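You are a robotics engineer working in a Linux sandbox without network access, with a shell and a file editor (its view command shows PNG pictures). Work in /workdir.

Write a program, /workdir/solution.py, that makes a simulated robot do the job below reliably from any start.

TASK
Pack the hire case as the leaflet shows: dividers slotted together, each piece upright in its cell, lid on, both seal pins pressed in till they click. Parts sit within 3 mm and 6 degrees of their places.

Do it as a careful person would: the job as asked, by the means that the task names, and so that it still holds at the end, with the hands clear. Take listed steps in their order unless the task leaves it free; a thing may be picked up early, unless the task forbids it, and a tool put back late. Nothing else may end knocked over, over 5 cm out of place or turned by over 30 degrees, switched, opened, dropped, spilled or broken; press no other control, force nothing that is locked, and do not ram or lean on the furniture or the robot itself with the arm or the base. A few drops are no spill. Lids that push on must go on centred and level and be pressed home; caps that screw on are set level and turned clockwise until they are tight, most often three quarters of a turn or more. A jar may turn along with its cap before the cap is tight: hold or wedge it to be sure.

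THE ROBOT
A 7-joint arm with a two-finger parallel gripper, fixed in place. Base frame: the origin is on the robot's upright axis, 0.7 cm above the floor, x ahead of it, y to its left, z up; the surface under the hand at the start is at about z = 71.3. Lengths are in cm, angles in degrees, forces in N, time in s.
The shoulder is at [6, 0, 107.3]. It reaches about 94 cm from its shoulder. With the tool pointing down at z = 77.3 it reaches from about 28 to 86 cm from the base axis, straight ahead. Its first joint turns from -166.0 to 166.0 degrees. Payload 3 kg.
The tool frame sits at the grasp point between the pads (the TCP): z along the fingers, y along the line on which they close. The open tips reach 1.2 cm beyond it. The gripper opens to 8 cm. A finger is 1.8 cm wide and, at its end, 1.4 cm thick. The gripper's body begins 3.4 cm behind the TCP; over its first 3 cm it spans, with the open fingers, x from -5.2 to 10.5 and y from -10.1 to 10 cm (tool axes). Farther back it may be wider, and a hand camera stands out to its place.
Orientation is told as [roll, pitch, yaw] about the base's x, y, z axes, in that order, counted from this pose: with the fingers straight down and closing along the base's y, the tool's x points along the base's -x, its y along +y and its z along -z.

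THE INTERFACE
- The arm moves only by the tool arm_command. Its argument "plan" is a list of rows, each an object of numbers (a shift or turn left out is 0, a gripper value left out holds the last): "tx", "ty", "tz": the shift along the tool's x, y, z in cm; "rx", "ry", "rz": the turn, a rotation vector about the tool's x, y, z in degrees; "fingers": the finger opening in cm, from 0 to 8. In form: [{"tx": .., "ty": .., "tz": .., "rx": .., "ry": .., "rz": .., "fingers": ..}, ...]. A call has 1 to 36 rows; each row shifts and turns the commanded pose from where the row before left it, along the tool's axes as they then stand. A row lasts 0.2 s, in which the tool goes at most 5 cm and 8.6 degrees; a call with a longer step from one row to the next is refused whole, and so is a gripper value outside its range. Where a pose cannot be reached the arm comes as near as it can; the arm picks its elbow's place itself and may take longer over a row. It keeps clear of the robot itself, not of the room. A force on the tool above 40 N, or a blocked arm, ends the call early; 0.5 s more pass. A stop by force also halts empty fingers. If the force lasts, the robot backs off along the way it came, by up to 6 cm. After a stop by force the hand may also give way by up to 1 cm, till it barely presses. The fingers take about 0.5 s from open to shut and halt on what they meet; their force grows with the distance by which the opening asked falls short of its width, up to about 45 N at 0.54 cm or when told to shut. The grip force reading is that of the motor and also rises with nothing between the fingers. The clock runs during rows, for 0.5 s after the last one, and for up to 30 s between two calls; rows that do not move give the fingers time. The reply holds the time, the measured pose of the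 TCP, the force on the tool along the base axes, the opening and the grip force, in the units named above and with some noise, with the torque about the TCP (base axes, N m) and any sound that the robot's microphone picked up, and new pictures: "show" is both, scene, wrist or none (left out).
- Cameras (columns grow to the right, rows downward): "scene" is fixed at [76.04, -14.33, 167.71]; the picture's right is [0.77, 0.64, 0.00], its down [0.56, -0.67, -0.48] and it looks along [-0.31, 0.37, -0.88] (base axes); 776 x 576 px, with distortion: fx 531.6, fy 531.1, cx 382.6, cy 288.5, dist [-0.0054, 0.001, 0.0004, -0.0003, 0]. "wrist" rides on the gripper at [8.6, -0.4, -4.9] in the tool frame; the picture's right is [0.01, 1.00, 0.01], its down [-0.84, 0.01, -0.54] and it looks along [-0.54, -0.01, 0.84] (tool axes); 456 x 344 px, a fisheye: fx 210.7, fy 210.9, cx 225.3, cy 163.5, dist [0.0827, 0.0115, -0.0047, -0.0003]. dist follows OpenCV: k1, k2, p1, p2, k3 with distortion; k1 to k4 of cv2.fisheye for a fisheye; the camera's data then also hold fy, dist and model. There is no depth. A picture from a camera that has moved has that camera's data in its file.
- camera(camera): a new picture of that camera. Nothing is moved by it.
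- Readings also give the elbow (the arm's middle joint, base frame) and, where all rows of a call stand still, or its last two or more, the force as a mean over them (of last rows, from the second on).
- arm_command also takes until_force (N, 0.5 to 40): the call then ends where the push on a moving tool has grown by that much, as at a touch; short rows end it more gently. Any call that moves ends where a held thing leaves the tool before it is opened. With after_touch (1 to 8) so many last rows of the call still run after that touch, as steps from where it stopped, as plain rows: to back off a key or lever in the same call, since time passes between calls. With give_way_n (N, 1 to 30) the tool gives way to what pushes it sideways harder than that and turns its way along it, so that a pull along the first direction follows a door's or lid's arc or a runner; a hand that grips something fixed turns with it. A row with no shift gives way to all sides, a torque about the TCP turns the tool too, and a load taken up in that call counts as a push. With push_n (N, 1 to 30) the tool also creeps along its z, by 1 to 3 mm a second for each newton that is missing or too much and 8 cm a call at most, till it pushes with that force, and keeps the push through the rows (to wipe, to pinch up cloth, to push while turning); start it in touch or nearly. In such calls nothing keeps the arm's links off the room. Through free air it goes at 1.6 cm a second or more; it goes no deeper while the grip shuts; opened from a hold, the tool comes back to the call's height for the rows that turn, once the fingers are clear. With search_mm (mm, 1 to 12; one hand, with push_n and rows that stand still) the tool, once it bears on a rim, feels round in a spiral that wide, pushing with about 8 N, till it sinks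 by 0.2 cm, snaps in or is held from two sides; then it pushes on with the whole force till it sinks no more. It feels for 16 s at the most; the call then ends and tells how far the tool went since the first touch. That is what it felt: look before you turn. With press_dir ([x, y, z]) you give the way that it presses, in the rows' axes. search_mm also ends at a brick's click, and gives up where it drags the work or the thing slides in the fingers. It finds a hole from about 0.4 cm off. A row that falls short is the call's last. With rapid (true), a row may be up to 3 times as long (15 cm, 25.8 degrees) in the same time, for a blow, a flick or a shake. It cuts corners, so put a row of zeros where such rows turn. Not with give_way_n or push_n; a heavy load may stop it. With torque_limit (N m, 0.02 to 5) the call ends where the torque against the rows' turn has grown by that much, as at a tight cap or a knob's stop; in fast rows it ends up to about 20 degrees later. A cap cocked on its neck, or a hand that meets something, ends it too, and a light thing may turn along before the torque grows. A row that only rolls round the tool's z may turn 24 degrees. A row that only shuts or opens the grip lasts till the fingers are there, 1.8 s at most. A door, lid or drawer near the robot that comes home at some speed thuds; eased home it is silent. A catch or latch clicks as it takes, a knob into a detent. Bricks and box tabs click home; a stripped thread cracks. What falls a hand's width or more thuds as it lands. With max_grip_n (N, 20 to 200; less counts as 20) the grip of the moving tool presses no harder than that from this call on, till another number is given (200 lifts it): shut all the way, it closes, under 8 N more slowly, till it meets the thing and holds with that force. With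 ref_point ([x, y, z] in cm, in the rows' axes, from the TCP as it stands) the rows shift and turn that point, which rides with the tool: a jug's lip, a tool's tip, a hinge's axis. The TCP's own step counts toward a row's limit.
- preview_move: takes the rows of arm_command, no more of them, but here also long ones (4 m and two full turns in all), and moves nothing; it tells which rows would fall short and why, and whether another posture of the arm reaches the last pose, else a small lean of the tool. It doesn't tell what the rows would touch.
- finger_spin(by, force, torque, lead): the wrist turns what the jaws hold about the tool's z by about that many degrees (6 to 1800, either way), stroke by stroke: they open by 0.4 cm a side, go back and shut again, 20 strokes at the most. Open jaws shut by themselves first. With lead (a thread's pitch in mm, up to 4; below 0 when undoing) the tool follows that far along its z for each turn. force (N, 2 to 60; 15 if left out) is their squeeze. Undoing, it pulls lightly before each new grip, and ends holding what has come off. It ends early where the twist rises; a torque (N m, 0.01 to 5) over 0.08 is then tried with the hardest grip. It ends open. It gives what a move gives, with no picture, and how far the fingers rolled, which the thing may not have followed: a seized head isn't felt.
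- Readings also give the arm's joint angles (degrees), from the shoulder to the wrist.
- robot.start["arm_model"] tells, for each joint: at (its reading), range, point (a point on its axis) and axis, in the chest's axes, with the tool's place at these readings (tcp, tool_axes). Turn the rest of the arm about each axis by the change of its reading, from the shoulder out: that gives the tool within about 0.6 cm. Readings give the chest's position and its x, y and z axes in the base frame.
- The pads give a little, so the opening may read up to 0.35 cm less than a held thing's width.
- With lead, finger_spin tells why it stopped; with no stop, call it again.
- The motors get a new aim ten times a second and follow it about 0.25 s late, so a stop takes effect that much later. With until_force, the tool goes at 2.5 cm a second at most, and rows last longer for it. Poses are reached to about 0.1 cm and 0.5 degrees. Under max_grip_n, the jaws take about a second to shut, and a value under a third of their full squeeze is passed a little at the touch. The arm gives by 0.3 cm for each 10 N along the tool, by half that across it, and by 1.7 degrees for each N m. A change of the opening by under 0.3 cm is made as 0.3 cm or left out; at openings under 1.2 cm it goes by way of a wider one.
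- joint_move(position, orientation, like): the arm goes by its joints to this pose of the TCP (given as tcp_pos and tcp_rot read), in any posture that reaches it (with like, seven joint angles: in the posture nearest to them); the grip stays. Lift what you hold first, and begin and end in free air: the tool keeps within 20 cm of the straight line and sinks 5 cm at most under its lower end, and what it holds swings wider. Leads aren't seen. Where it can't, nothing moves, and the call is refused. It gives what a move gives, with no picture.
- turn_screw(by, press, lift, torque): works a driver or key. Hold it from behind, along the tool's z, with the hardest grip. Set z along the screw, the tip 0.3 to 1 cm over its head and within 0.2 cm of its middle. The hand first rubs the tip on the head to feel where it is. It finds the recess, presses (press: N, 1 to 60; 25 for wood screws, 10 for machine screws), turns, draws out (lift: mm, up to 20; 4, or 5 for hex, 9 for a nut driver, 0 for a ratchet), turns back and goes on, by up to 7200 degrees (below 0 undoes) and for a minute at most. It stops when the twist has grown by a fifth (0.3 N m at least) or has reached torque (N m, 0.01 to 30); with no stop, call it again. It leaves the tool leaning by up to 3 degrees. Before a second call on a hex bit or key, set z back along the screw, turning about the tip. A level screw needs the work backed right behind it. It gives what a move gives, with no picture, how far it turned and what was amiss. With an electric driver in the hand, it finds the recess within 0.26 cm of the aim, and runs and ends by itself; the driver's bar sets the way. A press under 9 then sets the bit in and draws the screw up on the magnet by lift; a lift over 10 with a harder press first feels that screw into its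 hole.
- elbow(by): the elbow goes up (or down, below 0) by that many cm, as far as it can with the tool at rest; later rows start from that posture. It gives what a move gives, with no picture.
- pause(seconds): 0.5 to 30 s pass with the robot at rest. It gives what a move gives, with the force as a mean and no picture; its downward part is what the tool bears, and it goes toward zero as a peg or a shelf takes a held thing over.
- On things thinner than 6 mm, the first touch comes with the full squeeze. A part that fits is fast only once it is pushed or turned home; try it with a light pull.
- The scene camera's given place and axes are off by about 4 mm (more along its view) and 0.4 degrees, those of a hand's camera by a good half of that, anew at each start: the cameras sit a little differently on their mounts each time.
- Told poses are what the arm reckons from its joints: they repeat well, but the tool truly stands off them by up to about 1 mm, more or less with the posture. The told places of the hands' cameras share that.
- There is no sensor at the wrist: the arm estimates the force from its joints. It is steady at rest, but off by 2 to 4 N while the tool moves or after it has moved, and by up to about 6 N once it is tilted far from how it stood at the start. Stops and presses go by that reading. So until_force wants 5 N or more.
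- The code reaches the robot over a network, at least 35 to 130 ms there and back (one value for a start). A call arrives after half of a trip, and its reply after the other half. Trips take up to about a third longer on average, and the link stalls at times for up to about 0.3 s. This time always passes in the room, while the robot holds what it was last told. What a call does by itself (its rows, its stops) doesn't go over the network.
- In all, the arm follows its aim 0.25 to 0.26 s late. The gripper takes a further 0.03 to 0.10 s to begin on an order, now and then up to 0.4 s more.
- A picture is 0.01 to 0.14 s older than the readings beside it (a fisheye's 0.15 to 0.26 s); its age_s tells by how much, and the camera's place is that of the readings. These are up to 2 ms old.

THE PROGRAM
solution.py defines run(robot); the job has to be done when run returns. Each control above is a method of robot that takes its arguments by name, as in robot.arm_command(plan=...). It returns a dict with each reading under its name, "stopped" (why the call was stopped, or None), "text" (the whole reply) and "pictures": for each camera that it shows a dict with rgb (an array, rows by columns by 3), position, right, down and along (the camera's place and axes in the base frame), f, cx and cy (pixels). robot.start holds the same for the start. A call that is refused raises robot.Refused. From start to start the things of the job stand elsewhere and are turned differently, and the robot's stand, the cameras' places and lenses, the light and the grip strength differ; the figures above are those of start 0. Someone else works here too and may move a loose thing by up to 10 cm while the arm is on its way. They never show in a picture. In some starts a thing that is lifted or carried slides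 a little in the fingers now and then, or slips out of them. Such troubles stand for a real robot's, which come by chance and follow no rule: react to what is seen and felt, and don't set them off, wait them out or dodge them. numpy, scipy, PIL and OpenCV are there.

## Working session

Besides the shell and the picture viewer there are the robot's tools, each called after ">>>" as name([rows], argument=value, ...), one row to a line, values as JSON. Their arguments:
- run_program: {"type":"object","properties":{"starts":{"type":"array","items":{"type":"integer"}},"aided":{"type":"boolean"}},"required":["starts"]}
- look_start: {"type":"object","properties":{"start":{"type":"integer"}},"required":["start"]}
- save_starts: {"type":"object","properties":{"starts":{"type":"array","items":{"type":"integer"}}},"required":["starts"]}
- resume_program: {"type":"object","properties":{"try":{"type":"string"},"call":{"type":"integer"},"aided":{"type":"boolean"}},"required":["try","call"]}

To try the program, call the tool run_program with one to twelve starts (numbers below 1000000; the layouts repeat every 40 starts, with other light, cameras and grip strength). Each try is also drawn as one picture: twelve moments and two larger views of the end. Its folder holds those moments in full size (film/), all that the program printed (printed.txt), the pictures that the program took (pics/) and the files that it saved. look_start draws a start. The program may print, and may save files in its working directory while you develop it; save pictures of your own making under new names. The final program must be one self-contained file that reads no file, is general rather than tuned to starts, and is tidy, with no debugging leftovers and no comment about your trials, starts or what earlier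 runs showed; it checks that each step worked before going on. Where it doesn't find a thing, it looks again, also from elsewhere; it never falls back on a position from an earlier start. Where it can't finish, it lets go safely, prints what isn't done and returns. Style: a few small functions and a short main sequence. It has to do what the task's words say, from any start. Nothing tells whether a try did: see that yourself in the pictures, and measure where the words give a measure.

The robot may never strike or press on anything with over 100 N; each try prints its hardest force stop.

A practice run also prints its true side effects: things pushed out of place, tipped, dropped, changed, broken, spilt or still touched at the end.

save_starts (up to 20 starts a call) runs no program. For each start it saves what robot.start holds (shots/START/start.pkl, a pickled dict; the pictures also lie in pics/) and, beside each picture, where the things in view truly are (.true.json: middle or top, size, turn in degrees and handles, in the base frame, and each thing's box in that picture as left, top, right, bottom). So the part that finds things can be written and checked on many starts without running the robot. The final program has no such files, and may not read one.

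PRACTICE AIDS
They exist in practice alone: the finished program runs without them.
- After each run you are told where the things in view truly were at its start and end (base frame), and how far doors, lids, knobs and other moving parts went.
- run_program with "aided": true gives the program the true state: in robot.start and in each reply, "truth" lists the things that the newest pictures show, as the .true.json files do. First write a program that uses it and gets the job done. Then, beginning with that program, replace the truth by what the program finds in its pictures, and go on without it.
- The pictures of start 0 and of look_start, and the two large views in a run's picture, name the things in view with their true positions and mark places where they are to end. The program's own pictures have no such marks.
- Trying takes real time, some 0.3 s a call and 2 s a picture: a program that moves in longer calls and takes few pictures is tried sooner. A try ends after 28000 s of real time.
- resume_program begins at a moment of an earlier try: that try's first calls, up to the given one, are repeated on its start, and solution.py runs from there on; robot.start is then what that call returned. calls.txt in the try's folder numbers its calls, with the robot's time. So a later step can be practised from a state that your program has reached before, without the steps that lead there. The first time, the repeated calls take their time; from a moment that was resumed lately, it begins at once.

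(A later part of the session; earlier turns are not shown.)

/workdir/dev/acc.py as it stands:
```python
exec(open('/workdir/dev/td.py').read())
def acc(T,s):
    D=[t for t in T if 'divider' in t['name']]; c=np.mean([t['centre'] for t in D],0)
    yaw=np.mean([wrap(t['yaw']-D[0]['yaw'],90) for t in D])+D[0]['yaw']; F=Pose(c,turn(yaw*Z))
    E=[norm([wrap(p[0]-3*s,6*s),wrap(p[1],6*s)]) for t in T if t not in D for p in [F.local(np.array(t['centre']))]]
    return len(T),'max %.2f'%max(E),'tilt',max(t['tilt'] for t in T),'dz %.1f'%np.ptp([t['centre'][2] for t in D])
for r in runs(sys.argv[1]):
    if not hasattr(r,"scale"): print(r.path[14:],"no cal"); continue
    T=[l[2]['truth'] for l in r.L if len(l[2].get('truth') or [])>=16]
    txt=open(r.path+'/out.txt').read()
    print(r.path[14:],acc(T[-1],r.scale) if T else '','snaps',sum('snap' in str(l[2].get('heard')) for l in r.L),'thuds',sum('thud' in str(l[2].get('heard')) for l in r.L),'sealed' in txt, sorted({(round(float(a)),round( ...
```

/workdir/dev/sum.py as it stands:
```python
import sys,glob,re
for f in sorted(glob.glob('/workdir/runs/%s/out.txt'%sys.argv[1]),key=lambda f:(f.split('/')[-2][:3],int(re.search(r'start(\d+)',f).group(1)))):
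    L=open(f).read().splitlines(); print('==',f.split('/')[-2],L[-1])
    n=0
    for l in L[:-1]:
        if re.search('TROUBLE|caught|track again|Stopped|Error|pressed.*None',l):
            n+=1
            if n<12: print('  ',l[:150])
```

>>> run_program(starts=[152,153,154,155,156,157,158,159,160,161,162,163], aided=true)

```text
start 152: the program ran to its end; ended at 1786 s after 669 calls; force stops 0; side effects: none; picture: runs/062_start152/film.png
truly, at the start (base frame, cm): long divider middle [19.7, 64.4, 74.6], turned 136.0 degrees; long divider middle [21.6, 66.4, 74.6], turned 136.0 degrees; short divider middle [14.3, 58.7, 74.6], turned 136.0 degrees; short divider middle [15.0, 61.9, 74.6], turned 130.0 degrees; short divider middle [19.2, 61.8, 74.6], turned 133.0 degrees; shot glass middle [41.2, 28.6, 75.4], turned -147.0 degrees; shot glass middle [74.7, 15.1, 75.3], turned -92.0 degrees; shot glass middle [44.1, 36.0, 75.7], turned -155.0 degrees; shot glass middle [87.7, 29.2, 75.4], turned -144.0 degrees; votive glass middle [70.4, 41.1, 75.6], turned 102.0 degrees; votive glass middle [69.2, 10.9, 75.4], turned 140.0 degrees; votive glass middle [59.1, 23.7, 75.6], turned -170.0 degrees; votive glass middle [68.3, 35.5, 75.6], turned 68.0 degrees; sauce pot middle [79.0, 20.9, 75.2], turned -52.0 degrees; sauce pot middle [56.1, 14.0, 75.2], turned 35.0 degrees; sauce pot middle [74.2, 24.7, 75.5], turned -53.0 degrees
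truly, at the end (base frame, cm): long divider middle [52.3, 53.7, 75.0], turned 137.0 degrees; long divider middle [48.2, 49.3, 75.0], turned 137.0 degrees; short divider middle [54.7, 47.4, 75.0], turned 47.0 degrees; short divider middle [45.9, 55.7, 75.0], turned 47.0 degrees; short divider middle [50.3, 51.5, 75.0], turned 47.0 degrees; shot glass middle [56.7, 53.7, 76.0], turned -147.0 degrees; shot glass middle [43.9, 49.1, 76.0], turned 73.0 degrees; shot glass middle [52.2, 58.0, 76.0], turned -137.0 degrees; shot glass middle [48.3, 44.8, 76.0], turned 142.0 degrees; votive glass middle [48.2, 53.6, 75.9], turned 119.0 degrees; votive glass middle [57.0, 45.2, 75.9], turned -111.0 degrees; votive glass middle [52.5, 49.4, 75.9], turned -154.0 degrees; votive glass middle [43.7, 57.7, 75.9], turned 85.0 degrees; sauce pot middle [61.2, 49.7, 75.9], turned 24.0 degrees; sauce pot middle [47.8, 62.1, 75.9], turned 69.0 degrees; sauce pot middle [39.5, 53.4, 75.9], turned -19.0 degrees
cpu 73 calls 670 pics 235

start 153: the program ran to its end; ended at 1341 s after 536 calls; force stops 0; side effects: none; picture: runs/062_start153/film.png
truly, at the start (base frame, cm): long divider middle [9.6, 55.5, 75.2], turned 137.0 degrees; long divider middle [12.0, 58.2, 75.2], turned 138.0 degrees; short divider middle [3.9, 49.3, 75.2], turned 136.0 degrees; short divider middle [6.2, 51.9, 75.2], turned 137.0 degrees; short divider middle [7.9, 53.7, 75.2], turned 137.0 degrees; shot glass middle [45.8, 6.0, 76.0], turned -101.0 degrees; shot glass middle [46.8, 13.9, 76.3], turned -140.0 degrees; shot glass middle [47.6, 25.1, 76.3], turned 36.0 degrees; shot glass middle [69.6, 32.6, 76.1], turned 36.0 degrees; votive glass middle [35.1, 25.4, 76.2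], turned -7.0 degrees; votive glass middle [55.0, 28.1, 76.2], turned -11.0 degrees; votive glass middle [41.0, 17.7, 76.2], turned -15.0 degrees; votive glass middle [64.9, 38.4, 75.6], turned 137.0 degrees; sauce pot middle [58.7, 3.5, 75.5], turned 12.0 degrees; sauce pot middle [63.0, 12.1, 75.9], turned 78.0 degrees; sauce pot middle [70.7, 15.8, 75.5], turned -9.0 degrees
truly, at the end (base frame, cm): long divider middle [36.7, 41.3, 75.6], turned 137.0 degrees; long divider middle [40.6, 45.5, 75.6], turned 137.0 degrees; short divider middle [38.6, 43.4, 75.6], turned 47.0 degrees; short divider middle [34.4, 47.4, 75.6], turned 46.0 degrees; short divider middle [42.8, 39.5, 75.6], turned 47.0 degrees; shot glass middle [36.7, 37.2, 76.6], turned -68.0 degrees; shot glass middle [32.6, 41.3, 76.6], turned -109.0 degrees; shot glass middle [40.5, 49.6, 76.6], turned 53.0 degrees; shot glass middle [44.7, 45.7, 76.6], turned 52.0 degrees; votive glass middle [32.3, 49.3, 76.5], turned -6.0 degrees; votive glass middle [44.9, 37.5, 76.5], turned -31.0 degrees; votive glass middle [40.7, 41.5, 76.5], turned -28.0 degrees; votive glass middle [36.5, 45.4, 76.5], turned 138.0 degrees; sauce pot middle [48.9, 41.7, 76.4], turned 58.0 degrees; sauce pot middle [41.0, 33.3, 76.4], turned 125.0 degrees; sauce pot middle [28.4, 45.1, 76.4], turned 23.0 degrees
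cpu 49 calls 537 pics 163

start 154: the program ran to its end; ended at 1709 s after 684 calls; force stops 0; side effects: none; picture: runs/062_start154/film.png
truly, at the start (base frame, cm): long divider middle [20.8, 56.4, 74.8], turned 141.0 degrees; long divider middle [22.4, 58.4, 74.8], turned 141.0 degrees; short divider middle [15.5, 48.9, 74.8], turned 141.0 degrees; short divider middle [17.5, 50.9, 74.8], turned 142.0 degrees; short divider middle [20.0, 52.5, 74.8], turned 141.0 degrees; shot glass middle [63.2, 25.0, 75.8], turned -69.0 degrees; shot glass middle [51.5, 26.1, 75.8], turned -159.0 degrees; shot glass middle [68.0, 30.5, 75.8], turned -160.0 degrees; shot glass middle [78.5, 42.9, 75.6], turned 73.0 degrees; votive glass middle [74.8, 6.7, 75.4], turned 26.0 degrees; votive glass middle [63.1, 11.4, 75.7], turned 179.0 degrees; votive glass middle [44.0, 27.8, 75.7], turned -2.0 degrees; votive glass middle [56.0, 17.9, 75.7], turned -136.0 degrees; sauce pot middle [81.2, 18.8, 75.7], turned 34.0 degrees; sauce pot middle [73.3, 19.8, 75.7], turned 37.0 degrees; sauce pot middle [87.4, 23.3, 75.4], turned 137.0 degrees
truly, at the end (base frame, cm): long divider middle [54.2, 48.2, 75.2], turned 141.0 degrees; long divider middle [50.4, 43.5, 75.2], turned 141.0 degrees; short divider middle [57.0, 42.1, 75.2], turned -129.0 degrees; short divider middle [52.3, 45.8, 75.2], turned 51.0 degrees; short divider middle [47.6, 49.6, 75.2], turned 51.0 degrees; shot glass middle [46.3, 42.9, 76.2], turned -48.0 degrees; shot glass middle [53.7, 52.4, 76.2], turned -137.0 degrees; shot glass middle [58.5, 48.8, 76.2], turned -138.0 degrees; shot glass middle [50.9, 39.2, 76.2], turned 123.0 degrees; votive glass middle [59.4, 40.4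, 76.1], turned 133.0 degrees; votive glass middle [45.3, 51.5, 76.1], turned -145.0 degrees; votive glass middle [54.7, 44.0, 76.1], turned -25.0 degrees; votive glass middle [50.0, 47.8, 76.1], turned -100.0 degrees; sauce pot middle [49.0, 56.3, 76.0], turned 85.0 degrees; sauce pot middle [63.2, 44.9, 76.0], turned 74.0 degrees; sauce pot middle [41.4, 46.7, 76.0], turned -142.0 degrees
cpu 62 calls 685 pics 217

start 155: the program ran to its end; ended at 2024 s after 741 calls; force stops 0; side effects: none; picture: runs/062_start155/film.png
truly, at the start (base frame, cm): long divider middle [18.9, 46.0, 74.1], turned -52.0 degrees; long divider middle [21.0, 47.6, 74.1], turned 128.0 degrees; short divider middle [11.2, 41.8, 74.1], turned 123.0 degrees; short divider middle [15.3, 40.3, 74.1], turned 120.0 degrees; short divider middle [16.8, 44.3, 74.1], turned 128.0 degrees; shot glass middle [59.1, -16.4, 74.9], turned -168.0 degrees; shot glass middle [33.0, 10.6, 75.0], turned -164.0 degrees; shot glass middle [45.2, 8.6, 75.2], turned 34.0 degrees; shot glass middle [69.0, 1.4, 75.2], turned 33.0 degrees; votive glass middle [78.8, 8.0, 75.1], turned 77.0 degrees; votive glass middle [59.9, 7.4, 75.1], turned 170.0 degrees; votive glass middle [70.8, 13.4, 75.1], turned -115.0 degrees; votive glass middle [59.6, 37.2, 74.8], turned -162.0 degrees; sauce pot middle [84.0, 2.8, 74.7], turned -97.0 degrees; sauce pot middle [49.7, -1.4, 75.0], turned -34.0 degrees; sauce pot middle [64.4, -9.6, 75.0], turned -119.0 degrees
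truly, at the end (base frame, cm): long divider middle [45.4, 26.8, 74.5], turned -51.0 degrees; long divider middle [50.2, 30.6, 74.5], turned 129.0 degrees; short divider middle [51.7, 23.9, 74.5], turned 39.0 degrees; short divider middle [44.0, 33.6, 74.5], turned 38.0 degrees; short divider middle [47.8, 28.7, 74.5], turned 39.0 degrees; shot glass middle [41.1, 27.2, 75.6], turned -40.0 degrees; shot glass middle [44.9, 22.4, 75.6], turned -116.0 degrees; shot glass middle [54.7, 30.2, 75.6], turned 58.0 degrees; shot glass middle [50.6, 34.9, 75.6], turned 72.0 degrees; votive glass middle [53.6, 21.4, 75.5], turned 71.0 degrees; votive glass middle [49.8, 26.3, 75.5], turned -166.0 degrees; votive glass middle [42.1, 35.9, 75.5], turned -91.0 degrees; votive glass middle [45.9, 31.1, 75.5], turned -154.0 degrees; sauce pot middle [48.6, 17.5, 75.4], turned 4.0 degrees; sauce pot middle [58.4, 25.3, 75.4], turned 5.0 degrees; sauce pot middle [37.3, 32.0, 75.4], turned -65.0 degrees
cpu 94 calls 742 pics 330

start 156: the program ran to its end; ended at 1390 s after 515 calls; force stops 1, the hardest at 40 N; side effects: none; picture: runs/062_start156/film.png
truly, at the start (base frame, cm): long divider middle [25.5, 57.3, 74.5], turned 135.0 degrees; long divider middle [27.3, 59.1, 74.5], turned 136.0 degrees; short divider middle [17.8, 53.0, 74.5], turned 139.0 degrees; short divider middle [23.1, 51.4, 74.5], turned 133.0 degrees; short divider middle [23.6, 55.5, 74.5], turned 136.0 degrees; shot glass middle [56.8, 23.5, 75.6], turned -83.0 degrees; shot glass middle [82.1, 11.6, 75.0], turned -21.0 degrees; shot glass middle [72.1, 2.4, 75.0], turned 47.0 degrees; shot glass middle [78.1, 27.9, 75.6], turned -40.0 degrees; votive glass middle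 [74.4, 15.3, 75.5], turned -136.0 degrees; votive glass middle [75.7, 35.5, 75.5], turned -100.0 degrees; votive glass middle [46.7, 24.0, 75.5], turned 2.0 degrees; votive glass middle [88.0, 17.5, 74.9], turned -128.0 degrees; sauce pot middle [70.4, 10.2, 75.4], turned -140.0 degrees; sauce pot middle [70.3, 29.4, 75.4], turned 113.0 degrees; sauce pot middle [70.9, 22.3, 75.4], turned -103.0 degrees
truly, at the end (base frame, cm): long divider middle [57.1, 46.3, 74.9], turned 136.0 degrees; long divider middle [53.0, 42.0, 74.9], turned 136.0 degrees; short divider middle [50.9, 48.3, 74.9], turned 46.0 degrees; short divider middle [59.3, 40.1, 74.9], turned 46.0 degrees; short divider middle [55.1, 44.2, 74.9], turned 46.0 degrees; shot glass middle [61.4, 46.3, 75.9], turned -67.0 degrees; shot glass middle [48.8, 41.8, 75.9], turned 10.0 degrees; shot glass middle [57.1, 50.3, 75.9], turned 93.0 degrees; shot glass middle [53.1, 37.8, 75.9], turned 6.0 degrees; votive glass middle [57.1, 42.1, 75.8], turned -135.0 degrees; votive glass middle [52.9, 46.2, 75.8], turned -84.0 degrees; votive glass middle [48.7, 50.3, 75.8], turned 18.0 degrees; votive glass middle [61.5, 37.8, 75.8], turned -67.0 degrees; sauce pot middle [57.4, 33.6, 75.7], turned -110.0 degrees; sauce pot middle [65.7, 42.3, 75.7], turned 129.0 degrees; sauce pot middle [52.8, 54.6, 75.7], turned -71.0 degrees
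cpu 91 calls 516 pics 185

start 157: the program ran to its end; ended at 1556 s after 606 calls; force stops 0; side effects: none; picture: runs/062_start157/film.png
truly, at the start (base frame, cm): long divider middle [24.6, 52.3, 73.9], turned -45.0 degrees; long divider middle [26.4, 54.1, 73.9], turned 135.0 degrees; short divider middle [17.0, 47.9, 73.9], turned 132.0 degrees; short divider middle [21.1, 48.8, 73.9], turned 135.0 degrees; short divider middle [22.9, 50.6, 73.9], turned 134.0 degrees; shot glass middle [41.9, 19.8, 74.6], turned -120.0 degrees; shot glass middle [65.5, 6.6, 74.9], turned -162.0 degrees; shot glass middle [80.1, 6.5, 74.3], turned 10.0 degrees; shot glass middle [82.0, 30.1, 74.6], turned -99.0 degrees; votive glass middle [67.3, 24.9, 74.8], turned 0.0 degrees; votive glass middle [57.0, 3.5, 74.2], turned -152.0 degrees; votive glass middle [70.3, 17.0, 74.8], turned 154.0 degrees; votive glass middle [90.5, 21.6, 74.2], turned -134.0 degrees; sauce pot middle [53.7, 13.7, 74.7], turned -119.0 degrees; sauce pot middle [71.1, -2.3, 74.2], turned 49.0 degrees; sauce pot middle [76.4, 13.2, 74.7], turned 166.0 degrees
truly, at the end (base frame, cm): long divider middle [51.5, 37.3, 74.2], turned -45.0 degrees; long divider middle [55.5, 41.4, 74.2], turned 135.0 degrees; short divider middle [53.5, 39.3, 74.2], turned 45.0 degrees; short divider middle [49.5, 43.4, 74.2], turned 45.0 degrees; short divider middle [57.6, 35.3, 74.2], turned 45.0 degrees; shot glass middle [55.5, 45.4, 75.3], turned -110.0 degrees; shot glass middle [59.7, 41.3, 75.3], turned -116.0 degrees; shot glass middle [47.4, 37.2, 75.3], turned 25.0 degrees; shot glass middle [51.5, 33.2, 75.3], turned -144.0 degrees; votive glass middle [55.5, 37.3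, 75.2], turned 13.0 degrees; votive glass middle [47.4, 45.3, 75.2], turned -113.0 degrees; votive glass middle [51.5, 41.4, 75.2], turned 139.0 degrees; votive glass middle [59.6, 33.2, 75.2], turned 92.0 degrees; sauce pot middle [63.6, 37.3, 75.1], turned -85.0 degrees; sauce pot middle [43.3, 41.2, 75.1], turned 98.0 degrees; sauce pot middle [55.5, 29.2, 75.1], turned -163.0 degrees
cpu 66 calls 607 pics 203

start 158: the program ran to its end; ended at 1225 s after 505 calls; force stops 0; side effects: none; picture: runs/062_start158/film.png
truly, at the start (base frame, cm): long divider middle [16.9, 54.3, 73.6], turned 136.0 degrees; long divider middle [18.6, 56.2, 73.6], turned 136.0 degrees; short divider middle [11.6, 48.8, 73.6], turned 136.0 degrees; short divider middle [13.4, 50.7, 73.6], turned 136.0 degrees; short divider middle [15.1, 52.5, 73.6], turned 136.0 degrees; shot glass middle [78.2, 23.6, 74.7], turned -32.0 degrees; shot glass middle [66.1, 19.1, 74.7], turned -141.0 degrees; shot glass middle [41.6, 15.1, 74.4], turned 160.0 degrees; shot glass middle [64.1, 44.7, 74.1], turned 94.0 degrees; votive glass middle [54.3, 9.4, 74.6], turned 33.0 degrees; votive glass middle [68.9, 5.3, 74.0], turned 50.0 degrees; votive glass middle [73.7, 10.1, 74.0], turned 143.0 degrees; votive glass middle [70.5, 25.5, 74.6], turned 2.0 degrees; sauce pot middle [61.4, -2.0, 73.9], turned -150.0 degrees; sauce pot middle [54.3, 23.1, 74.5], turned -82.0 degrees; sauce pot middle [83.8, 26.2, 73.9], turned 5.0 degrees
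truly, at the end (base frame, cm): long divider middle [44.3, 40.0, 74.0], turned 137.0 degrees; long divider middle [48.3, 44.2, 74.0], turned 137.0 degrees; short divider middle [46.3, 42.1, 74.0], turned 47.0 degrees; short divider middle [42.1, 46.1, 74.0], turned 47.0 degrees; short divider middle [50.6, 38.1, 74.0], turned 47.0 degrees; shot glass middle [52.4, 44.2, 75.0], turned 0.0 degrees; shot glass middle [48.1, 48.4, 75.0], turned -109.0 degrees; shot glass middle [44.4, 35.9, 75.0], turned 177.0 degrees; shot glass middle [40.1, 39.9, 75.0], turned 113.0 degrees; votive glass middle [39.9, 48.1, 74.9], turned 66.0 degrees; votive glass middle [44.2, 44.1, 74.9], turned 97.0 degrees; votive glass middle [48.4, 40.1, 74.9], turned 175.0 degrees; votive glass middle [52.6, 36.1, 74.9], turned 49.0 degrees; sauce pot middle [43.9, 52.2, 74.8], turned -103.0 degrees; sauce pot middle [56.7, 40.4, 74.8], turned -66.0 degrees; sauce pot middle [48.7, 31.8, 74.8], turned 36.0 degrees
cpu 52 calls 506 pics 155

start 159: the program ran to its end; ended at 1284 s after 533 calls; force stops 0; side effects: none; picture: runs/062_start159/film.png
truly, at the start (base frame, cm): long divider middle [5.5, 55.8, 73.8], turned 141.0 degrees; long divider middle [7.1, 57.8, 73.8], turned 141.0 degrees; short divider middle [0.6, 49.8, 73.8], turned 141.0 degrees; short divider middle [2.2, 51.8, 73.8], turned 141.0 degrees; short divider middle [3.9, 53.8, 73.8], turned 141.0 degrees; shot glass middle [67.3, 6.2, 74.3], turned 66.0 degrees; shot glass middle [31.6, 21.4, 74.7], turned 118.0 degrees; shot glass middle [70.9, 36.9, 74.6], turned -40.0 degrees; shot glass middle [77.2, 31.4, 74.6], turned 154.0 degrees; votive glass middle [69.2, 19.6, 74.2], turned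 19.0 degrees; votive glass middle [30.2, 34.2, 74.8], turned 126.0 degrees; votive glass middle [50.2, 14.8, 74.8], turned 77.0 degrees; votive glass middle [60.7, 44.1, 74.6], turned 4.0 degrees; sauce pot middle [59.8, 25.0, 74.7], turned -22.0 degrees; sauce pot middle [38.5, 15.5, 74.4], turned -125.0 degrees; sauce pot middle [61.9, 30.6, 74.7], turned 114.0 degrees
truly, at the end (base frame, cm): long divider middle [38.3, 48.4, 74.2], turned 142.0 degrees; long divider middle [34.7, 43.7, 74.2], turned 142.0 degrees; short divider middle [36.4, 46.1, 74.2], turned 52.0 degrees; short divider middle [31.8, 49.8, 74.2], turned 52.0 degrees; short divider middle [41.1, 42.3, 74.2], turned 52.0 degrees; shot glass middle [35.0, 39.5, 75.3], turned -167.0 degrees; shot glass middle [30.4, 43.3, 75.3], turned 139.0 degrees; shot glass middle [37.9, 52.5, 75.3], turned -16.0 degrees; shot glass middle [42.5, 48.9, 75.3], turned 169.0 degrees; votive glass middle [29.4, 51.5, 75.2], turned 55.0 degrees; votive glass middle [43.4, 40.6, 75.2], turned 148.0 degrees; votive glass middle [34.1, 48.0, 75.2], turned 116.0 degrees; votive glass middle [38.8, 44.3, 75.2], turned 12.0 degrees; sauce pot middle [25.8, 47.0, 75.1], turned -6.0 degrees; sauce pot middle [39.7, 35.8, 75.1], turned -106.0 degrees; sauce pot middle [47.1, 45.3, 75.1], turned 132.0 degrees
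cpu 45 calls 534 pics 151

start 160: the program ran to its end; ended at 1352 s after 541 calls; force stops 1, the hardest at 40 N; side effects: none; picture: runs/062_start160/film.png
truly, at the start (base frame, cm): long divider middle [15.4, 44.8, 73.8], turned 135.0 degrees; long divider middle [17.2, 46.6, 73.8], turned 135.0 degrees; short divider middle [10.0, 39.5, 73.8], turned 135.0 degrees; short divider middle [12.3, 39.4, 73.8], turned 135.0 degrees; short divider middle [13.6, 43.1, 73.8], turned 135.0 degrees; shot glass middle [24.2, 20.6, 74.5], turned -178.0 degrees; shot glass middle [32.1, 12.3, 74.5], turned 31.0 degrees; shot glass middle [72.3, 13.3, 74.8], turned 153.0 degrees; shot glass middle [62.0, 34.0, 74.5], turned 35.0 degrees; votive glass middle [58.7, -12.7, 74.1], turned -154.0 degrees; votive glass middle [76.4, 5.2, 74.1], turned -153.0 degrees; votive glass middle [65.1, 25.0, 74.7], turned -31.0 degrees; votive glass middle [47.6, 8.6, 74.7], turned 37.0 degrees; sauce pot middle [51.0, -1.2, 74.6], turned 104.0 degrees; sauce pot middle [62.8, -6.5, 74.3], turned 109.0 degrees; sauce pot middle [59.1, 12.3, 74.6], turned 93.0 degrees
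truly, at the end (base frame, cm): long divider middle [46.3, 33.8, 74.1], turned 135.0 degrees; long divider middle [42.3, 29.7, 74.1], turned 135.0 degrees; short divider middle [40.3, 35.8, 74.1], turned 45.0 degrees; short divider middle [48.4, 27.7, 74.1], turned 45.0 degrees; short divider middle [44.3, 31.7, 74.1], turned 45.0 degrees; shot glass middle [42.3, 25.5, 75.2], turned -147.0 degrees; shot glass middle [38.1, 29.7, 75.2], turned 91.0 degrees; shot glass middle [50.5, 33.7, 75.2], turned -177.0 degrees; shot glass middle [46.4, 37.7, 75.2], turned 50.0 degrees; votive glass middle [38.2, 37.8, 75.1], turned -95.0 degrees; votive glass middle [50.4, 25.6, 75.1], turned -122.0 degrees; votive glass middle [46.4, 29.7, 75.1], turned -16.0 degrees; votive glass middle [42.2, 33.8, 75.1], turned 67.0 degrees; sauce pot middle [42.3, 41.9, 75.0], turned 149.0 degrees; sauce pot middle [34.1, 33.7, 75.0], turned 156.0 degrees; sauce pot middle [54.6, 29.7, 75.0], turned 123.0 degrees
cpu 52 calls 542 pics 157

start 161: the program ran to its end; ended at 4171 s after 1033 calls; force stops 0; side effects: none; picture: runs/062_start161/film.png
truly, at the start (base frame, cm): long divider middle [16.4, 62.9, 75.3], turned 143.0 degrees; long divider middle [16.9, 66.2, 75.3], turned 139.0 degrees; short divider middle [11.0, 57.9, 75.3], turned 139.0 degrees; short divider middle [12.0, 60.5, 75.3], turned 139.0 degrees; short divider middle [13.6, 62.4, 75.3], turned 139.0 degrees; shot glass middle [63.7, 35.3, 76.3], turned -47.0 degrees; shot glass middle [65.4, 12.6, 75.8], turned -161.0 degrees; shot glass middle [76.7, 45.3, 75.8], turned 125.0 degrees; shot glass middle [57.8, 32.7, 76.3], turned 163.0 degrees; votive glass middle [52.4, 18.4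, 76.0], turned 61.0 degrees; votive glass middle [46.0, 23.1, 75.9], turned -38.0 degrees; votive glass middle [84.5, 35.8, 75.7], turned 131.0 degrees; votive glass middle [64.1, 51.6, 76.2], turned -140.0 degrees; sauce pot middle [37.2, 34.4, 76.1], turned 40.0 degrees; sauce pot middle [70.8, 18.5, 75.6], turned -76.0 degrees; sauce pot middle [79.3, 29.9, 75.6], turned 146.0 degrees
truly, at the end (base frame, cm): long divider middle [46.6, 55.8, 75.6], turned 139.0 degrees; long divider middle [42.8, 51.4, 75.6], turned 139.0 degrees; short divider middle [44.8, 53.6, 75.6], turned 49.0 degrees; short divider middle [40.4, 57.4, 75.6], turned 49.0 degrees; short divider middle [49.1, 49.8, 75.6], turned 50.0 degrees; shot glass middle [50.8, 56.0, 76.7], turned 31.0 degrees; shot glass middle [46.4, 59.8, 76.7], turned -110.0 degrees; shot glass middle [38.7, 51.1, 76.7], turned 173.0 degrees; shot glass middle [54.8, 44.2, 79.5], turned -169.0 degrees; votive glass middle [42.6, 55.5, 76.6], turned 97.0 degrees; votive glass middle [38.0, 59.1, 76.6], turned -34.0 degrees; votive glass middle [51.4, 47.7, 76.6], turned 42.0 degrees; votive glass middle [47.0, 51.6, 76.6], turned -165.0 degrees; sauce pot middle [37.2, 34.4, 76.1], turned 40.0 degrees; sauce pot middle [70.8, 18.5, 75.6], turned -76.0 degrees; sauce pot middle [79.3, 29.9, 75.6], turned 146.0 degrees
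cpu 406 calls 1034 pics 742

start 162: the program ran to its end; ended at 1301 s after 532 calls; force stops 0; side effects: none; picture: runs/062_start162/film.png
truly, at the start (base frame, cm): long divider middle [17.8, 44.6, 74.3], turned 130.0 degrees; long divider middle [19.8, 46.3, 74.3], turned 130.0 degrees; short divider middle [13.6, 38.6, 74.3], turned 133.0 degrees; short divider middle [13.9, 41.3, 74.3], turned 130.0 degrees; short divider middle [15.8, 43.0, 74.3], turned 130.0 degrees; shot glass middle [44.8, 7.0, 75.3], turned -14.0 degrees; shot glass middle [59.5, 35.4, 75.0], turned -49.0 degrees; shot glass middle [67.1, 26.5, 75.0], turned -80.0 degrees; shot glass middle [69.3, 2.4, 75.3], turned 77.0 degrees; votive glass middle [45.6, -5.7, 75.0], turned -16.0 degrees; votive glass middle [61.6, 16.2, 75.2], turned -75.0 degrees; votive glass middle [37.6, 7.3, 75.2], turned -137.0 degrees; votive glass middle [76.3, -2.7, 74.7], turned 136.0 degrees; sauce pot middle [58.1, -16.2, 74.6], turned 156.0 degrees; sauce pot middle [61.0, 0.0, 75.1], turned 82.0 degrees; sauce pot middle [80.1, 10.8, 74.9], turned -31.0 degrees
truly, at the end (base frame, cm): long divider middle [43.9, 27.0, 74.7], turned 130.0 degrees; long divider middle [48.4, 30.8, 74.7], turned 130.0 degrees; short divider middle [50.0, 24.4, 74.7], turned 40.0 degrees; short divider middle [42.3, 33.4, 74.7], turned 40.0 degrees; short divider middle [46.1, 28.9, 74.7], turned 40.0 degrees; shot glass middle [52.7, 30.5, 75.7], turned 13.0 degrees; shot glass middle [43.4, 22.8, 75.7], turned -24.0 degrees; shot glass middle [39.7, 27.2, 75.7], turned -55.0 degrees; shot glass middle [48.8, 35.0, 75.7], turned 117.0 degrees; votive glass middle [40.4, 35.6,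 75.6], turned 35.0 degrees; votive glass middle [44.1, 31.1, 75.6], turned -35.0 degrees; votive glass middle [51.9, 22.2, 75.6], turned -97.0 degrees; votive glass middle [48.1, 26.6, 75.6], turned -123.0 degrees; sauce pot middle [56.4, 26.0, 75.5], turned -130.0 degrees; sauce pot middle [35.8, 31.7, 75.5], turned 152.0 degrees; sauce pot middle [44.8, 39.5, 75.5], turned -6.0 degrees
cpu 48 calls 533 pics 153

start 163: the program ran to its end; ended at 1260 s after 496 calls; force stops 0; side effects: none; picture: runs/062_start163/film.png
truly, at the start (base frame, cm): long divider middle [9.3, 52.1, 74.0], turned 136.0 degrees; long divider middle [11.2, 54.0, 74.0], turned 136.0 degrees; short divider middle [3.7, 46.3, 74.0], turned 136.0 degrees; short divider middle [5.5, 48.2, 74.0], turned 136.0 degrees; short divider middle [7.4, 50.1, 74.0], turned 136.0 degrees; shot glass middle [43.4, 14.4, 75.1], turned -24.0 degrees; shot glass middle [54.1, 23.2, 75.1], turned 179.0 degrees; shot glass middle [55.6, -0.3, 75.1], turned 34.0 degrees; shot glass middle [53.9, 13.0, 75.1], turned -144.0 degrees; votive glass middle [60.9, 22.1, 75.0], turned 119.0 degrees; votive glass middle [51.0, -0.5, 75.0], turned -123.0 degrees; votive glass middle [59.0, 36.7, 75.0], turned 39.0 degrees; votive glass middle [60.0, 29.0, 75.0], turned -19.0 degrees; sauce pot middle [50.1, 5.5, 74.9], turned -20.0 degrees; sauce pot middle [66.6, 4.5, 74.7], turned 42.0 degrees; sauce pot middle [31.9, 21.1, 74.9], turned 5.0 degrees
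truly, at the end (base frame, cm): long divider middle [42.5, 40.7, 74.4], turned 135.0 degrees; long divider middle [38.2, 36.3, 74.4], turned 135.0 degrees; short divider middle [40.4, 38.6, 74.4], turned 45.0 degrees; short divider middle [36.0, 42.9, 74.4], turned 45.0 degrees; short divider middle [44.7, 34.2, 74.4], turned 45.0 degrees; shot glass middle [33.8, 36.4, 75.5], turned 7.0 degrees; shot glass middle [46.9, 40.7, 75.5], turned -166.0 degrees; shot glass middle [38.2, 31.9, 75.5], turned 49.0 degrees; shot glass middle [42.5, 45.1, 75.5], turned -112.0 degrees; votive glass middle [42.4, 36.3, 75.4], turned 180.0 degrees; votive glass middle [47.0, 32.0, 75.4], turned -2.0 degrees; votive glass middle [38.1, 40.7, 75.4], turned 85.0 degrees; votive glass middle [33.8, 45.1, 75.4], turned -4.0 degrees; sauce pot middle [29.4, 40.7, 75.3], turned 24.0 degrees; sauce pot middle [42.6, 27.6, 75.3], turned 178.0 degrees; sauce pot middle [51.4, 36.4, 75.3], turned 6.0 degrees
cpu 48 calls 497 pics 151
```

```bash
cd /workdir; python3 dev/sum.py '062*' | cut -c1-230 | head -70; python3 dev/acc.py '062*' | cut -c1-200
```

```text
== 062_start152 cpu 73 calls 670 pics 235
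   [297] TROUBLE the shot glass has moved
   [436] TROUBLE the hand has no room
   [456] TROUBLE the hand has no room
== 062_start153 cpu 49 calls 537 pics 163
   [188] TROUBLE the fingers missed
== 062_start154 cpu 62 calls 685 pics 217
   [267] TROUBLE no such divider is to be seen
== 062_start155 cpu 94 calls 742 pics 330
   [136] TROUBLE a part is caught
   [203] TROUBLE a part is caught
   [239] TROUBLE a part is caught
   [275] TROUBLE a part is caught
   [309] TROUBLE a part is caught
   [345] TROUBLE a part is caught
   [381] TROUBLE a part is caught
== 062_start156 cpu 91 calls 516 pics 185
   [448] TROUBLE something is in the hand's way
   [458] TROUBLE something is in the hand's way
   [469] TROUBLE something is in the hand's way
   [480] TROUBLE something is in the hand's way
   [491] TROUBLE something is in the hand's way
   [502] TROUBLE something is in the hand's way
   [512] TROUBLE stopped in row 12: the force on the tool passed its limit at 40 N (the readings are from after the stop); the commanded pose is now the 
   [514] Stopped because stopped in row 12: the force on the tool passed its limit at 40 N (the readings are from after the stop); the commanded pose is 
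== 062_start157 cpu 66 calls 607 pics 203
   [257] TROUBLE stopped in row 5: the held thing left the tool; the commanded pose is now the measured one
== 062_start158 cpu 52 calls 506 pics 155
== 062_start159 cpu 45 calls 534 pics 151
== 062_start160 cpu 52 calls 542 pics 157
   [447] TROUBLE stopped in row 1: the force on the tool passed its limit at 40 N (the readings are from after the stop); the commanded pose is now the m
== 062_start161 cpu 406 calls 1034 pics 742
   [122]   caught [0.23 0.1  2.89]
   [337] TROUBLE stopped in row 7: the held thing left the tool; the commanded pose is now the measured one
   [540] TROUBLE no shot glass is to be seen
   [617] TROUBLE the hand has no room
   [698] TROUBLE no shot glass is to be seen
   [783] TROUBLE no shot glass is to be seen
   [868] TROUBLE no shot glass is to be seen
   [943] TROUBLE no shot glass is to be seen
   [1030] TROUBLE no shot glass is to be seen
   [1032] Stopped because no shot glass is to be seen. Not done: pieces, lid, seal pins.
== 062_start162 cpu 48 calls 533 pics 153
== 062_start163 cpu 48 calls 497 pics 151
   [140]   caught [ 0.06 -0.02  3.88]
062_start152 (16, 'max 0.20', 'tilt', 2, 'dz 0.0') snaps 2 thuds 0 True [(-11, -22), (17, -25)]
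062_start153 (16, 'max 0.11', 'tilt', 1, 'dz 0.0') snaps 2 thuds 0 True [(-9, -14), (-5, -25)]
062_start154 (16, 'max 0.28', 'tilt', 0, 'dz 0.0') snaps 2 thuds 0 True [(-11, -17), (-8, -20)]
062_start155 (16, 'max 0.25', 'tilt', 0, 'dz 0.0') snaps 2 thuds 0 True [(-14, -18), (20, -11)]
062_start156 (16, 'max 0.21', 'tilt', 0, 'dz 0.0') snaps 1 thuds 0 False [(-8, -20), (-3, -14)]
062_start157 (16, 'max 0.18', 'tilt', 0, 'dz 0.0') snaps 2 thuds 0 True [(-13, -17), (2, 14)]
062_start158 (16, 'max 0.18', 'tilt', 0, 'dz 0.0') snaps 2 thuds 0 True [(-16, -14), (10, -17)]
062_start159 (16, 'max 0.16', 'tilt', 1, 'dz 0.0') snaps 2 thuds 0 True [(-14, -18), (5, -19)]
062_start160 (16, 'max 0.18', 'tilt', 1, 'dz 0.0') snaps 2 thuds 0 True [(7, -14), (12, -18)]
062_start161 (16, 'max 2.78', 'tilt', 0, 'dz 0.0') snaps 0 thuds 0 False [(-28, -22), (14, -20)]
062_start162 (16, 'max 0.22', 'tilt', 1, 'dz 0.0') snaps 2 thuds 0 True [(-20, -23), (1, -19)]
062_start163 (16, 'max 0.16', 'tilt', 0, 'dz 0.0') snaps 2 thuds 0 True [(-1, -20), (15, -19)]
```

View /workdir/runs/062_start161/film.png

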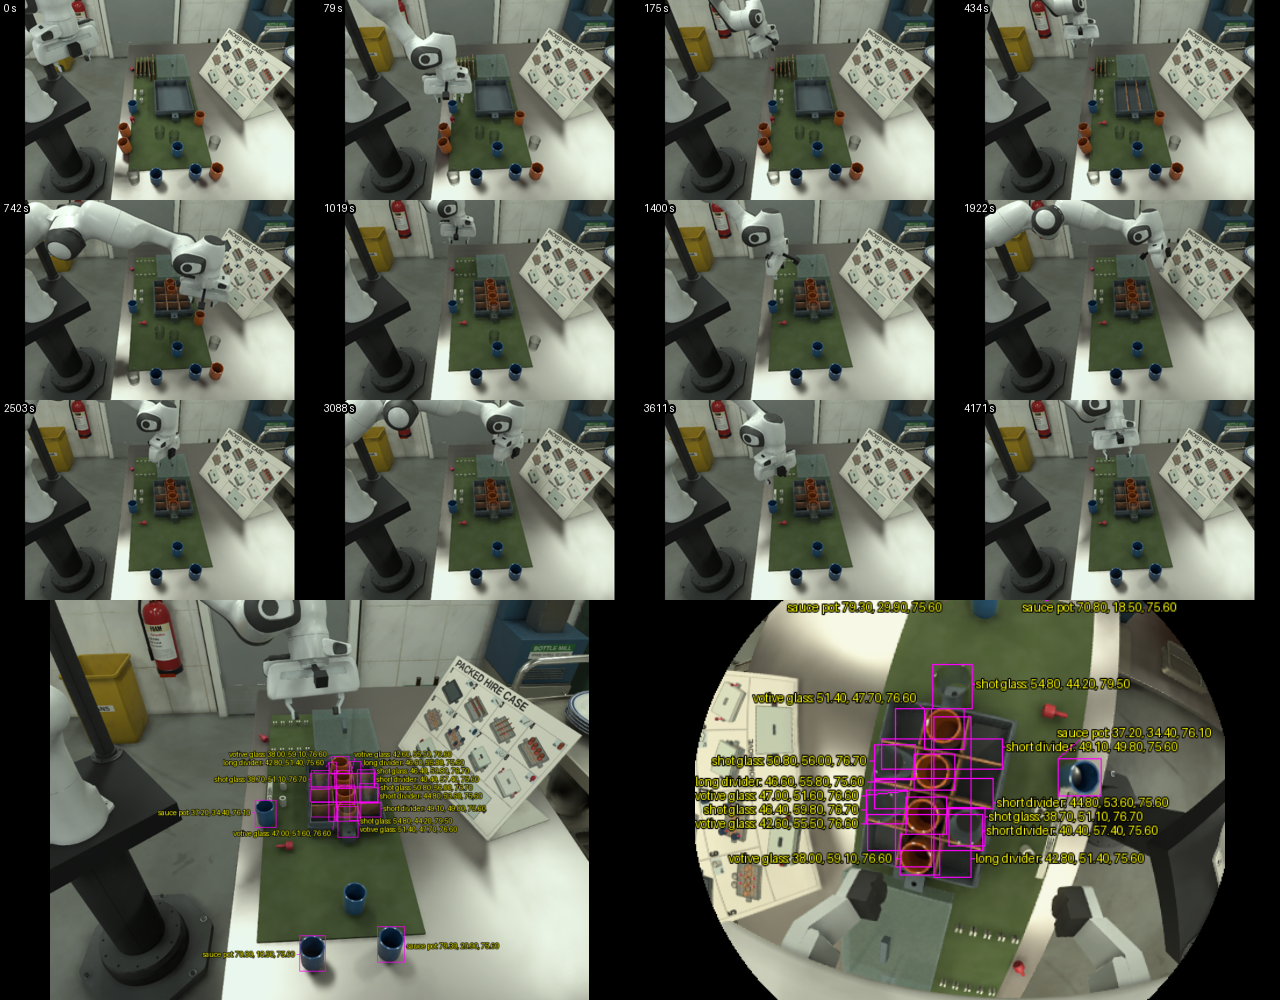

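```bash
cd /workdir; awk -F'[][]' '$2>=415' runs/062_start156/out.txt | cut -c1-190 | head -70; cat src/j_pins.py
```

```text
[415]   down [ 0.02 -0.03  0.08] [ 0.09 -0.16 -0.08] 3.78
[421] pin [ 24.82 -15.03   0.99] 28 90 0.99
[423]   grasp [0.6 0.  1.1] [ 15.  60.  74. -31.  26.  43.] 2.0 3.0 0 relook [ 0.   -0.01 -0.07] 1.0
[432]   down [-0.02  0.01  0.02] [-0.23  0.1  -0.31] 1.98
[435]   seen [0.18 0.03 1.28] 0.98
[439]   pressed [ 0.03 -0.04 -0.05] snap
[442]   lid at [ 0.02  0.04 -0.06] -0.05 0.87
[445] pin [ -3.22 -13.82   0.99] -76 90 0.89
[447]   grasp [0.58 0.   0.6 ] [ 44.  51.  74.  15.   3. -12.] 2.0 0.8 2.6 relook [ 0.    0.01 -0.05] 0.97
[448] TROUBLE something is in the hand's way
[450]   seen [-0.13  0.17  1.04] 0.16
[452]   lid at [ 0.01  0.01 -0.08] 0.04 0.85
[455] pin [ -3.24 -13.82   0.99] -76 90 0.9
[457]   grasp [ 0.61 -0.    0.6 ] [ 44.  51.  74. 195.   4. -15.] 2.0 0.8 2.8 relook [0.   0.   0.04] 1.0
[458] TROUBLE something is in the hand's way
[460]   seen [-0.11  0.19  1.09] 0.16
[462]   lid at [ 0.01  0.02 -0.09] 0.09 0.86
[465] pin [ -3.24 -13.82   0.99] -76 90 0.93
[467]   grasp [ 1.   -0.01  0.6 ] [44. 51. 74.  0.  0. -8.] 2.3 1.6 5.2 relook [ 0.   -0.04 -0.05] 0.93
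[469] TROUBLE something is in the hand's way
[471]   seen [-0.18  0.11  1.06] 0.13
[473]   lid at [-0.01  0.02 -0.08] 0.05 0.87
[476] pin [ -3.23 -13.83   0.99] -76 90 0.94
[478]   grasp [ 1.   -0.01  0.6 ] [ 44.  51.  74. 180.   0.  -8.] 2.3 1.6 5.2 relook [ 0.   -0.03  0.07] 1.0
[480] TROUBLE something is in the hand's way
[482]   seen [-0.17  0.1   1.05] 0.16
[484]   lid at [ 0.02  0.04 -0.05] -0.04 0.84
[487] pin [ -3.22 -13.82   0.99] -76 90 0.93
[489]   grasp [ 0.61 -0.02  0.61] [ 44.  51.  74. -15.  -4. -15.] 2.4 0.8 4.8 relook [ 0.   -0.01 -0.06] 1.0
[491] TROUBLE something is in the hand's way
[493]   seen [-0.12  0.21  1.08] 0.13
[495]   lid at [ 0.01  0.03 -0.08] 0.05 0.87
[498] pin [ -3.21 -13.81   0.99] -76 90 0.94
[500]   grasp [ 0.61 -0.02  0.61] [ 44.  51.  74. 165.  -4. -15.] 2.4 0.8 4.8 relook [ 0.   -0.02  0.08] 1.0
[502] TROUBLE something is in the hand's way
[504]   seen [-0.16  0.12  1.04] 0.13
[506]   lid at [ 0.01  0.01 -0.09] 0.06 0.85
[509] pin [ -3.23 -13.81   0.99] -76 90 0.91
[511]   grasp [0.61 0.   0.6 ] [ 44.  51.  74.  15.   4. -15.] 2.0 0.8 2.8 relook [ 0.    0.03 -0.04] 0.98
[512] TROUBLE stopped in row 12: the force on the tool passed its limit at 40 N (the readings are from after the stop); the commanded pose is now the measured one
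[514]   seen [ 0.23  0.24 -0.13] 0.11
[514] Stopped because stopped in row 12: the force on the tool passed its limit at 40 N (the readings are from after the stop); the commanded pose is now the measured one. Not done: seal pin


# ---------------------------------------------------------------- step 5: the pins

TAB_TOP = LUG[2] + TAB_THICKNESS
PIN_SPOTS = ((-8, -17), (14, -17), (-30, -17), (-8, 10), (16, 8), (36, 6), (36, -17), (-30, 6))


def slant_grasp(pin, scale, slack=3.0):
    """The grasp of a lying pin with the hand leaning over its head, so that it can be stood on its tip."""
    return Grasp(pin, side_grip(0.6, 1.1, 0, 50), 2 * scale * HEAD_RADIUS, slack, 0, pin)


def moving_grasps(pin, scale):
    """Grasps of a lying pin from all sides, each centred on what comes between the pads."""
    points = pin(np.vstack(pin_solids(scale) + [ring(SHANK_RADIUS, z, 6) for z in np.arange(-2, 0, 0.3)]))
    head = pin([0, 0, 0.6])
    for aside, pitch in product(range(0, 360, 15), range(-24, 45, 4)):
        yaw = heading(pin.R[:, 2]) + aside
        x, y, _ = Pose(head, turn(yaw * Z)).local(points).T
        low, high = np.percentile(y[np.abs(x) < FINGER_WIDTH / 2 + 0.2], [0, 100])
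        middle = head + (low + high) / 2 * towards(yaw + 90)
        pose = Pose(middle + min(0.5 + abs(pitch) / 150, 0.7) * Z, hand(yaw, pitch))
        cost = 2 + abs(wrap(aside, 90)) / 20 + abs(wrap(aside, 180)) / 60 + abs(pitch) / 20
        for slack, rise in ((1.6, 0), (0.8, 0), (1.6, 0.45)):
            yield Grasp(pin, pin.inverse() @ pose.shifted(rise * Z), high - low, slack, cost + 4 * rise, pin)


def tipping_grasps(pin, scale):
    """Grasps of a pin that stands on its head. Their frame lies flat once the pin is sure to fall on its side."""
    tilted = Pose(0.45 * X, turn(-20 * Y))
    holds = [(side_grip(0.3, -0.1, 0, -45), HEAD_RADIUS, 2), (side_grip(0.2, -2.3, 180, 76), SHANK_RADIUS, 3)]
    for yaw, (grip, radius, cost) in product(range(0, 360, 15), holds):
        frame = pin.nudged([0, 0, 0, 0, 0, yaw]) @ tilted.inverse()
        yield Grasp(frame, tilted @ grip, 2 * scale * radius, 1.6, cost, pin)


def pin_grasps(bench, pin):
    if lean(pin) > 150:
        return list(tipping_grasps(pin, bench.scale))
    lies_flat = abs(lean(pin) - 90) < 2 and not -1.2 < past_mat(pin.p, bench.mat, bench.scale) < 4.5
    slanting = [slant_grasp(pin, bench.scale, slack) for slack in (3.0, 1.6) if lies_flat]
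    return slanting + list(moving_grasps(pin, bench.scale))


def examine_pin(bench, head):
    """The pose of the pin whose head is near the point, from two close views, or None."""
    views = [bench.look_at(head, 18, yaw, 14) for yaw in (-20, 100)]
    spots = red_spots(views, head + grid(*[np.arange(-4, 4, 0.2)] * 2))
    if not len(spots):
        return None
    head = min(spots, key=lambda spot: norm(spot - head))
    fit = fit_pin(views, bench.ground(head), abs(past_mat(head, bench.mat, bench.scale)) < 3, bench.scale)
    print("pin", bench.case.local(fit.pose.p), round(wrap(heading(fit.pose.R[:, 2]) - bench.case.yaw)), round(lean(fit.pose)), round(fit.support, 2))  #D
    return fit.pose if fit.support > 0.58 else None


def pin_hints(bench):
    """Red spots on the table, first where pins were last, and on top of the lid."""
    around = grid(*[np.arange(-17, 17, 0.25)] * 2)
    for spot in [pin.p for pin in bench.pins] + [bench.at(x, y, 1).p for x, y in PIN_SPOTS]:
        spots = red_spots([bench.look_at(spot, 26)], spot + around)
        x, y, z = bench.case.local(spots).T
        yield from spots[(outside(x, y, bench.scale * LUG) > 0.5) | (z > RIM[2])][:4]
    if bench.lid:
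        top = bench.lid([0, 0, bench.scale * LID[2] + 1])
        spots = red_spots([bench.look_at(top, 26)], top + around)
        yield from spots[outside(*bench.lid.local(spots).T[:2], bench.scale * LID) < 0][:4]


def survey_pins(bench, count):
    """Looks round until it has found that many loose pins."""
    pins = []
    for head in pin_hints(bench):
        if all(norm(head - pin.p) > 2.5 for pin in pins) and (pin := examine_pin(bench, head)):
            pins.append(pin)
        if len(pins) == count:
            break
    bench.pins = pins


def pick_pin(bench, grasp):
    """Closes on a pin after a look whether it is still there."""
    pin = grasp.thing
    view = bench.look_from(within_reach(grasp.pose.shifted(8 * Z)), fingers=grasp.opening)
    fit = refine([view], pin, pin_model(bench.scale), (0.3, 0.3) if lean(pin) > 150 else (0, 0.3, 0.3, 5), (5, 3, 2))
    print("  grasp", grasp.grip.p, polar(grasp.pose).round(), round(grasp.width, 1), grasp.slack, round(grasp.cost, 1), "relook", pin.local(fit.pose.p), round(fit.support, 2))  #D
    if fit.support < 0.4:
        raise Trouble("the pin has moved")
    bench.take(replace(grasp, frame=fit.pose @ pin.inverse() @ grasp.frame))
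    bench.pins = [other for other in bench.pins if other is not pin]
    bench.draw_in(SHANK_LENGTH)


def secure_pins(bench):
    """Moves the pins that a jolt may roll off the mat's edge, and those that the packed case would shut off."""
    level = lying(bench.scale * Z, 0)
    for pin in list(bench.pins):
        if abs(past_mat(pin([0, 0, 0.5]), bench.mat, bench.scale)) < 0.7 or bench.case.local(pin.p)[1] > RIM[1]:
            survey_store(bench)
            with suppress(Trouble):
                pick_pin(bench, bench.choose(moving_grasps(pin, bench.scale), 0.6, -0.5))
                bench.pins.append(bench.put_aside([slant_grasp(level, bench.scale), replace(bench.held, frame=level)]))
            bench.let_go()


def take_pin(bench, count):
    """Gets one of that many pins into the slanting hand, first laying it elsewhere where there is no room for that."""
    for _ in range(5):
        survey_pins(bench, count)
        if not bench.pins:
            raise Trouble("no loose pin is to be seen")
        grasp = bench.choose([grasp for pin in bench.pins for grasp in pin_grasps(bench, pin)], 0.6, -0.5)
        pick_pin(bench, grasp)
        if grasp.cost == 0:
            return bench.lift()
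        laid = bench.put_aside([slant_grasp(lying(bench.scale * Z, 0), bench.scale)])
        bench.pins, count = [laid], 1
    raise Trouble("the pin doesn't stay where it is laid")


def track_lid(bench):
    """Updates the closed case's pose where its lid shows that it has moved."""
    place = bench.at(0, 0, LEDGE[2])
    views = [bench.look_at(bench.case([0, 0, 6]), distance, yaw) for distance, yaw in ((22, 90), (26, 0))]
    guesses = [place, find_lid(views, place.p, bench.scale).pose]
    fit = best_fit(views, guesses, lid_model(bench.scale), LID_DOUBT, (5, 3, 2))
    print("  lid at", place.local(fit.pose.p), round(wrap(fit.pose.yaw - place.yaw, 180), 2), round(fit.support, 2))  #D
    if fit.support < 0.45:
        raise Trouble("the closed case isn't to be seen")
    shift, yaw = flat(place.local(fit.pose.p)), wrap(fit.pose.yaw - place.yaw, 180)
    if norm(shift) > 0.16 or abs(yaw) > 0.6:
        bench.case, bench.lid = bench.case.nudged([*shift, 0, 0, yaw]), fit.pose


def bring_pin(bench, side):
    """Stands a pin in the hole of a tab, with the hand leaning away from the case."""
    track_lid(bench)
    take_pin(bench, 2 if side < 0 else 1)
    seats = [(bench.at(side * HOLE_X, 0, TAB_TOP + 1, 90 - 90 * side + by), abs(by) / 30) for by in range(-60, 61, 15)]
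    put = bench.choose([replace(bench.held, frame=seat, slack=0, cost=cost) for seat, cost in seats], 0.3)
    bench.go(put.pose.shifted(8 * Z))
    if not bench.seat(put.frame, 0.45):
        raise Trouble("the pin doesn't go into its hole")
    bench.release(2)


def straighten_pin(bench, pin, seat):
    """Takes a cocked pin by its head, eases it and brings the head over the hole."""
    grip = min((Pose(HEAD_HEIGHT * 0.8 * Z, hand(yaw)) for yaw in (0, 180)), key=lambda grip: strain(pin @ grip))
    grasp = Grasp(pin, grip, 2 * bench.scale * HEAD_RADIUS, 2.0)
    bench.go(grasp.pose.shifted(5 * Z), fingers=grasp.opening)
    bench.take(grasp)
    bench.arm.feel(bench.arm.aim.shifted(flat(seat.p - pin.p) + 0.3 * Z), 12, 0.15)
    bench.arm.sink(1.0, 12, 0.15)
    print("  straightened", seat.local(bench.load().p), bench.arm.reply.get("heard"))  #D
    bench.release(grasp.slack)


def pin_is_in(bench, side):
    """Looks whether a pin stands in the tab, and presses it home."""
    for jammed in (False, True, True):
        seat = bench.at(side * HOLE_X, 0, TAB_TOP, 90 - 90 * side)
        views = [bench.look_along(seat.nudged([0, 0, 0, 0, 0, 180 - aside * side]), 16, 25)
                 for aside in (20, -50)[:1 + jammed]]
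        guesses = [seat.shifted(z * Z) for z in (0, 0.7, 1.4)]
        fit = best_fit(views, guesses, head_model(bench.scale), (0.2, 0.2, 0.4), (5, 3, 2))
        print("  seen", seat.local(fit.pose.p), round(fit.support, 2))  #D
        if fit.support < 0.5:
            return False
        if jammed:
            straighten_pin(bench, fit.pose, seat)
        left, sound = bench.press(seat.shifted(bench.scale * HEAD_HEIGHT * Z), max(seat.local(fit.pose.p)[2], 0.8), 30)
        if "snap" in sound or "click" in sound or left < 0.15:
            return left > -0.6
        track_lid(bench)
    raise Trouble("the pin doesn't click home")


def seal_case(bench):
    for side in (-1, 1):
        persist(bench, bring_pin, pin_is_in, side)
```

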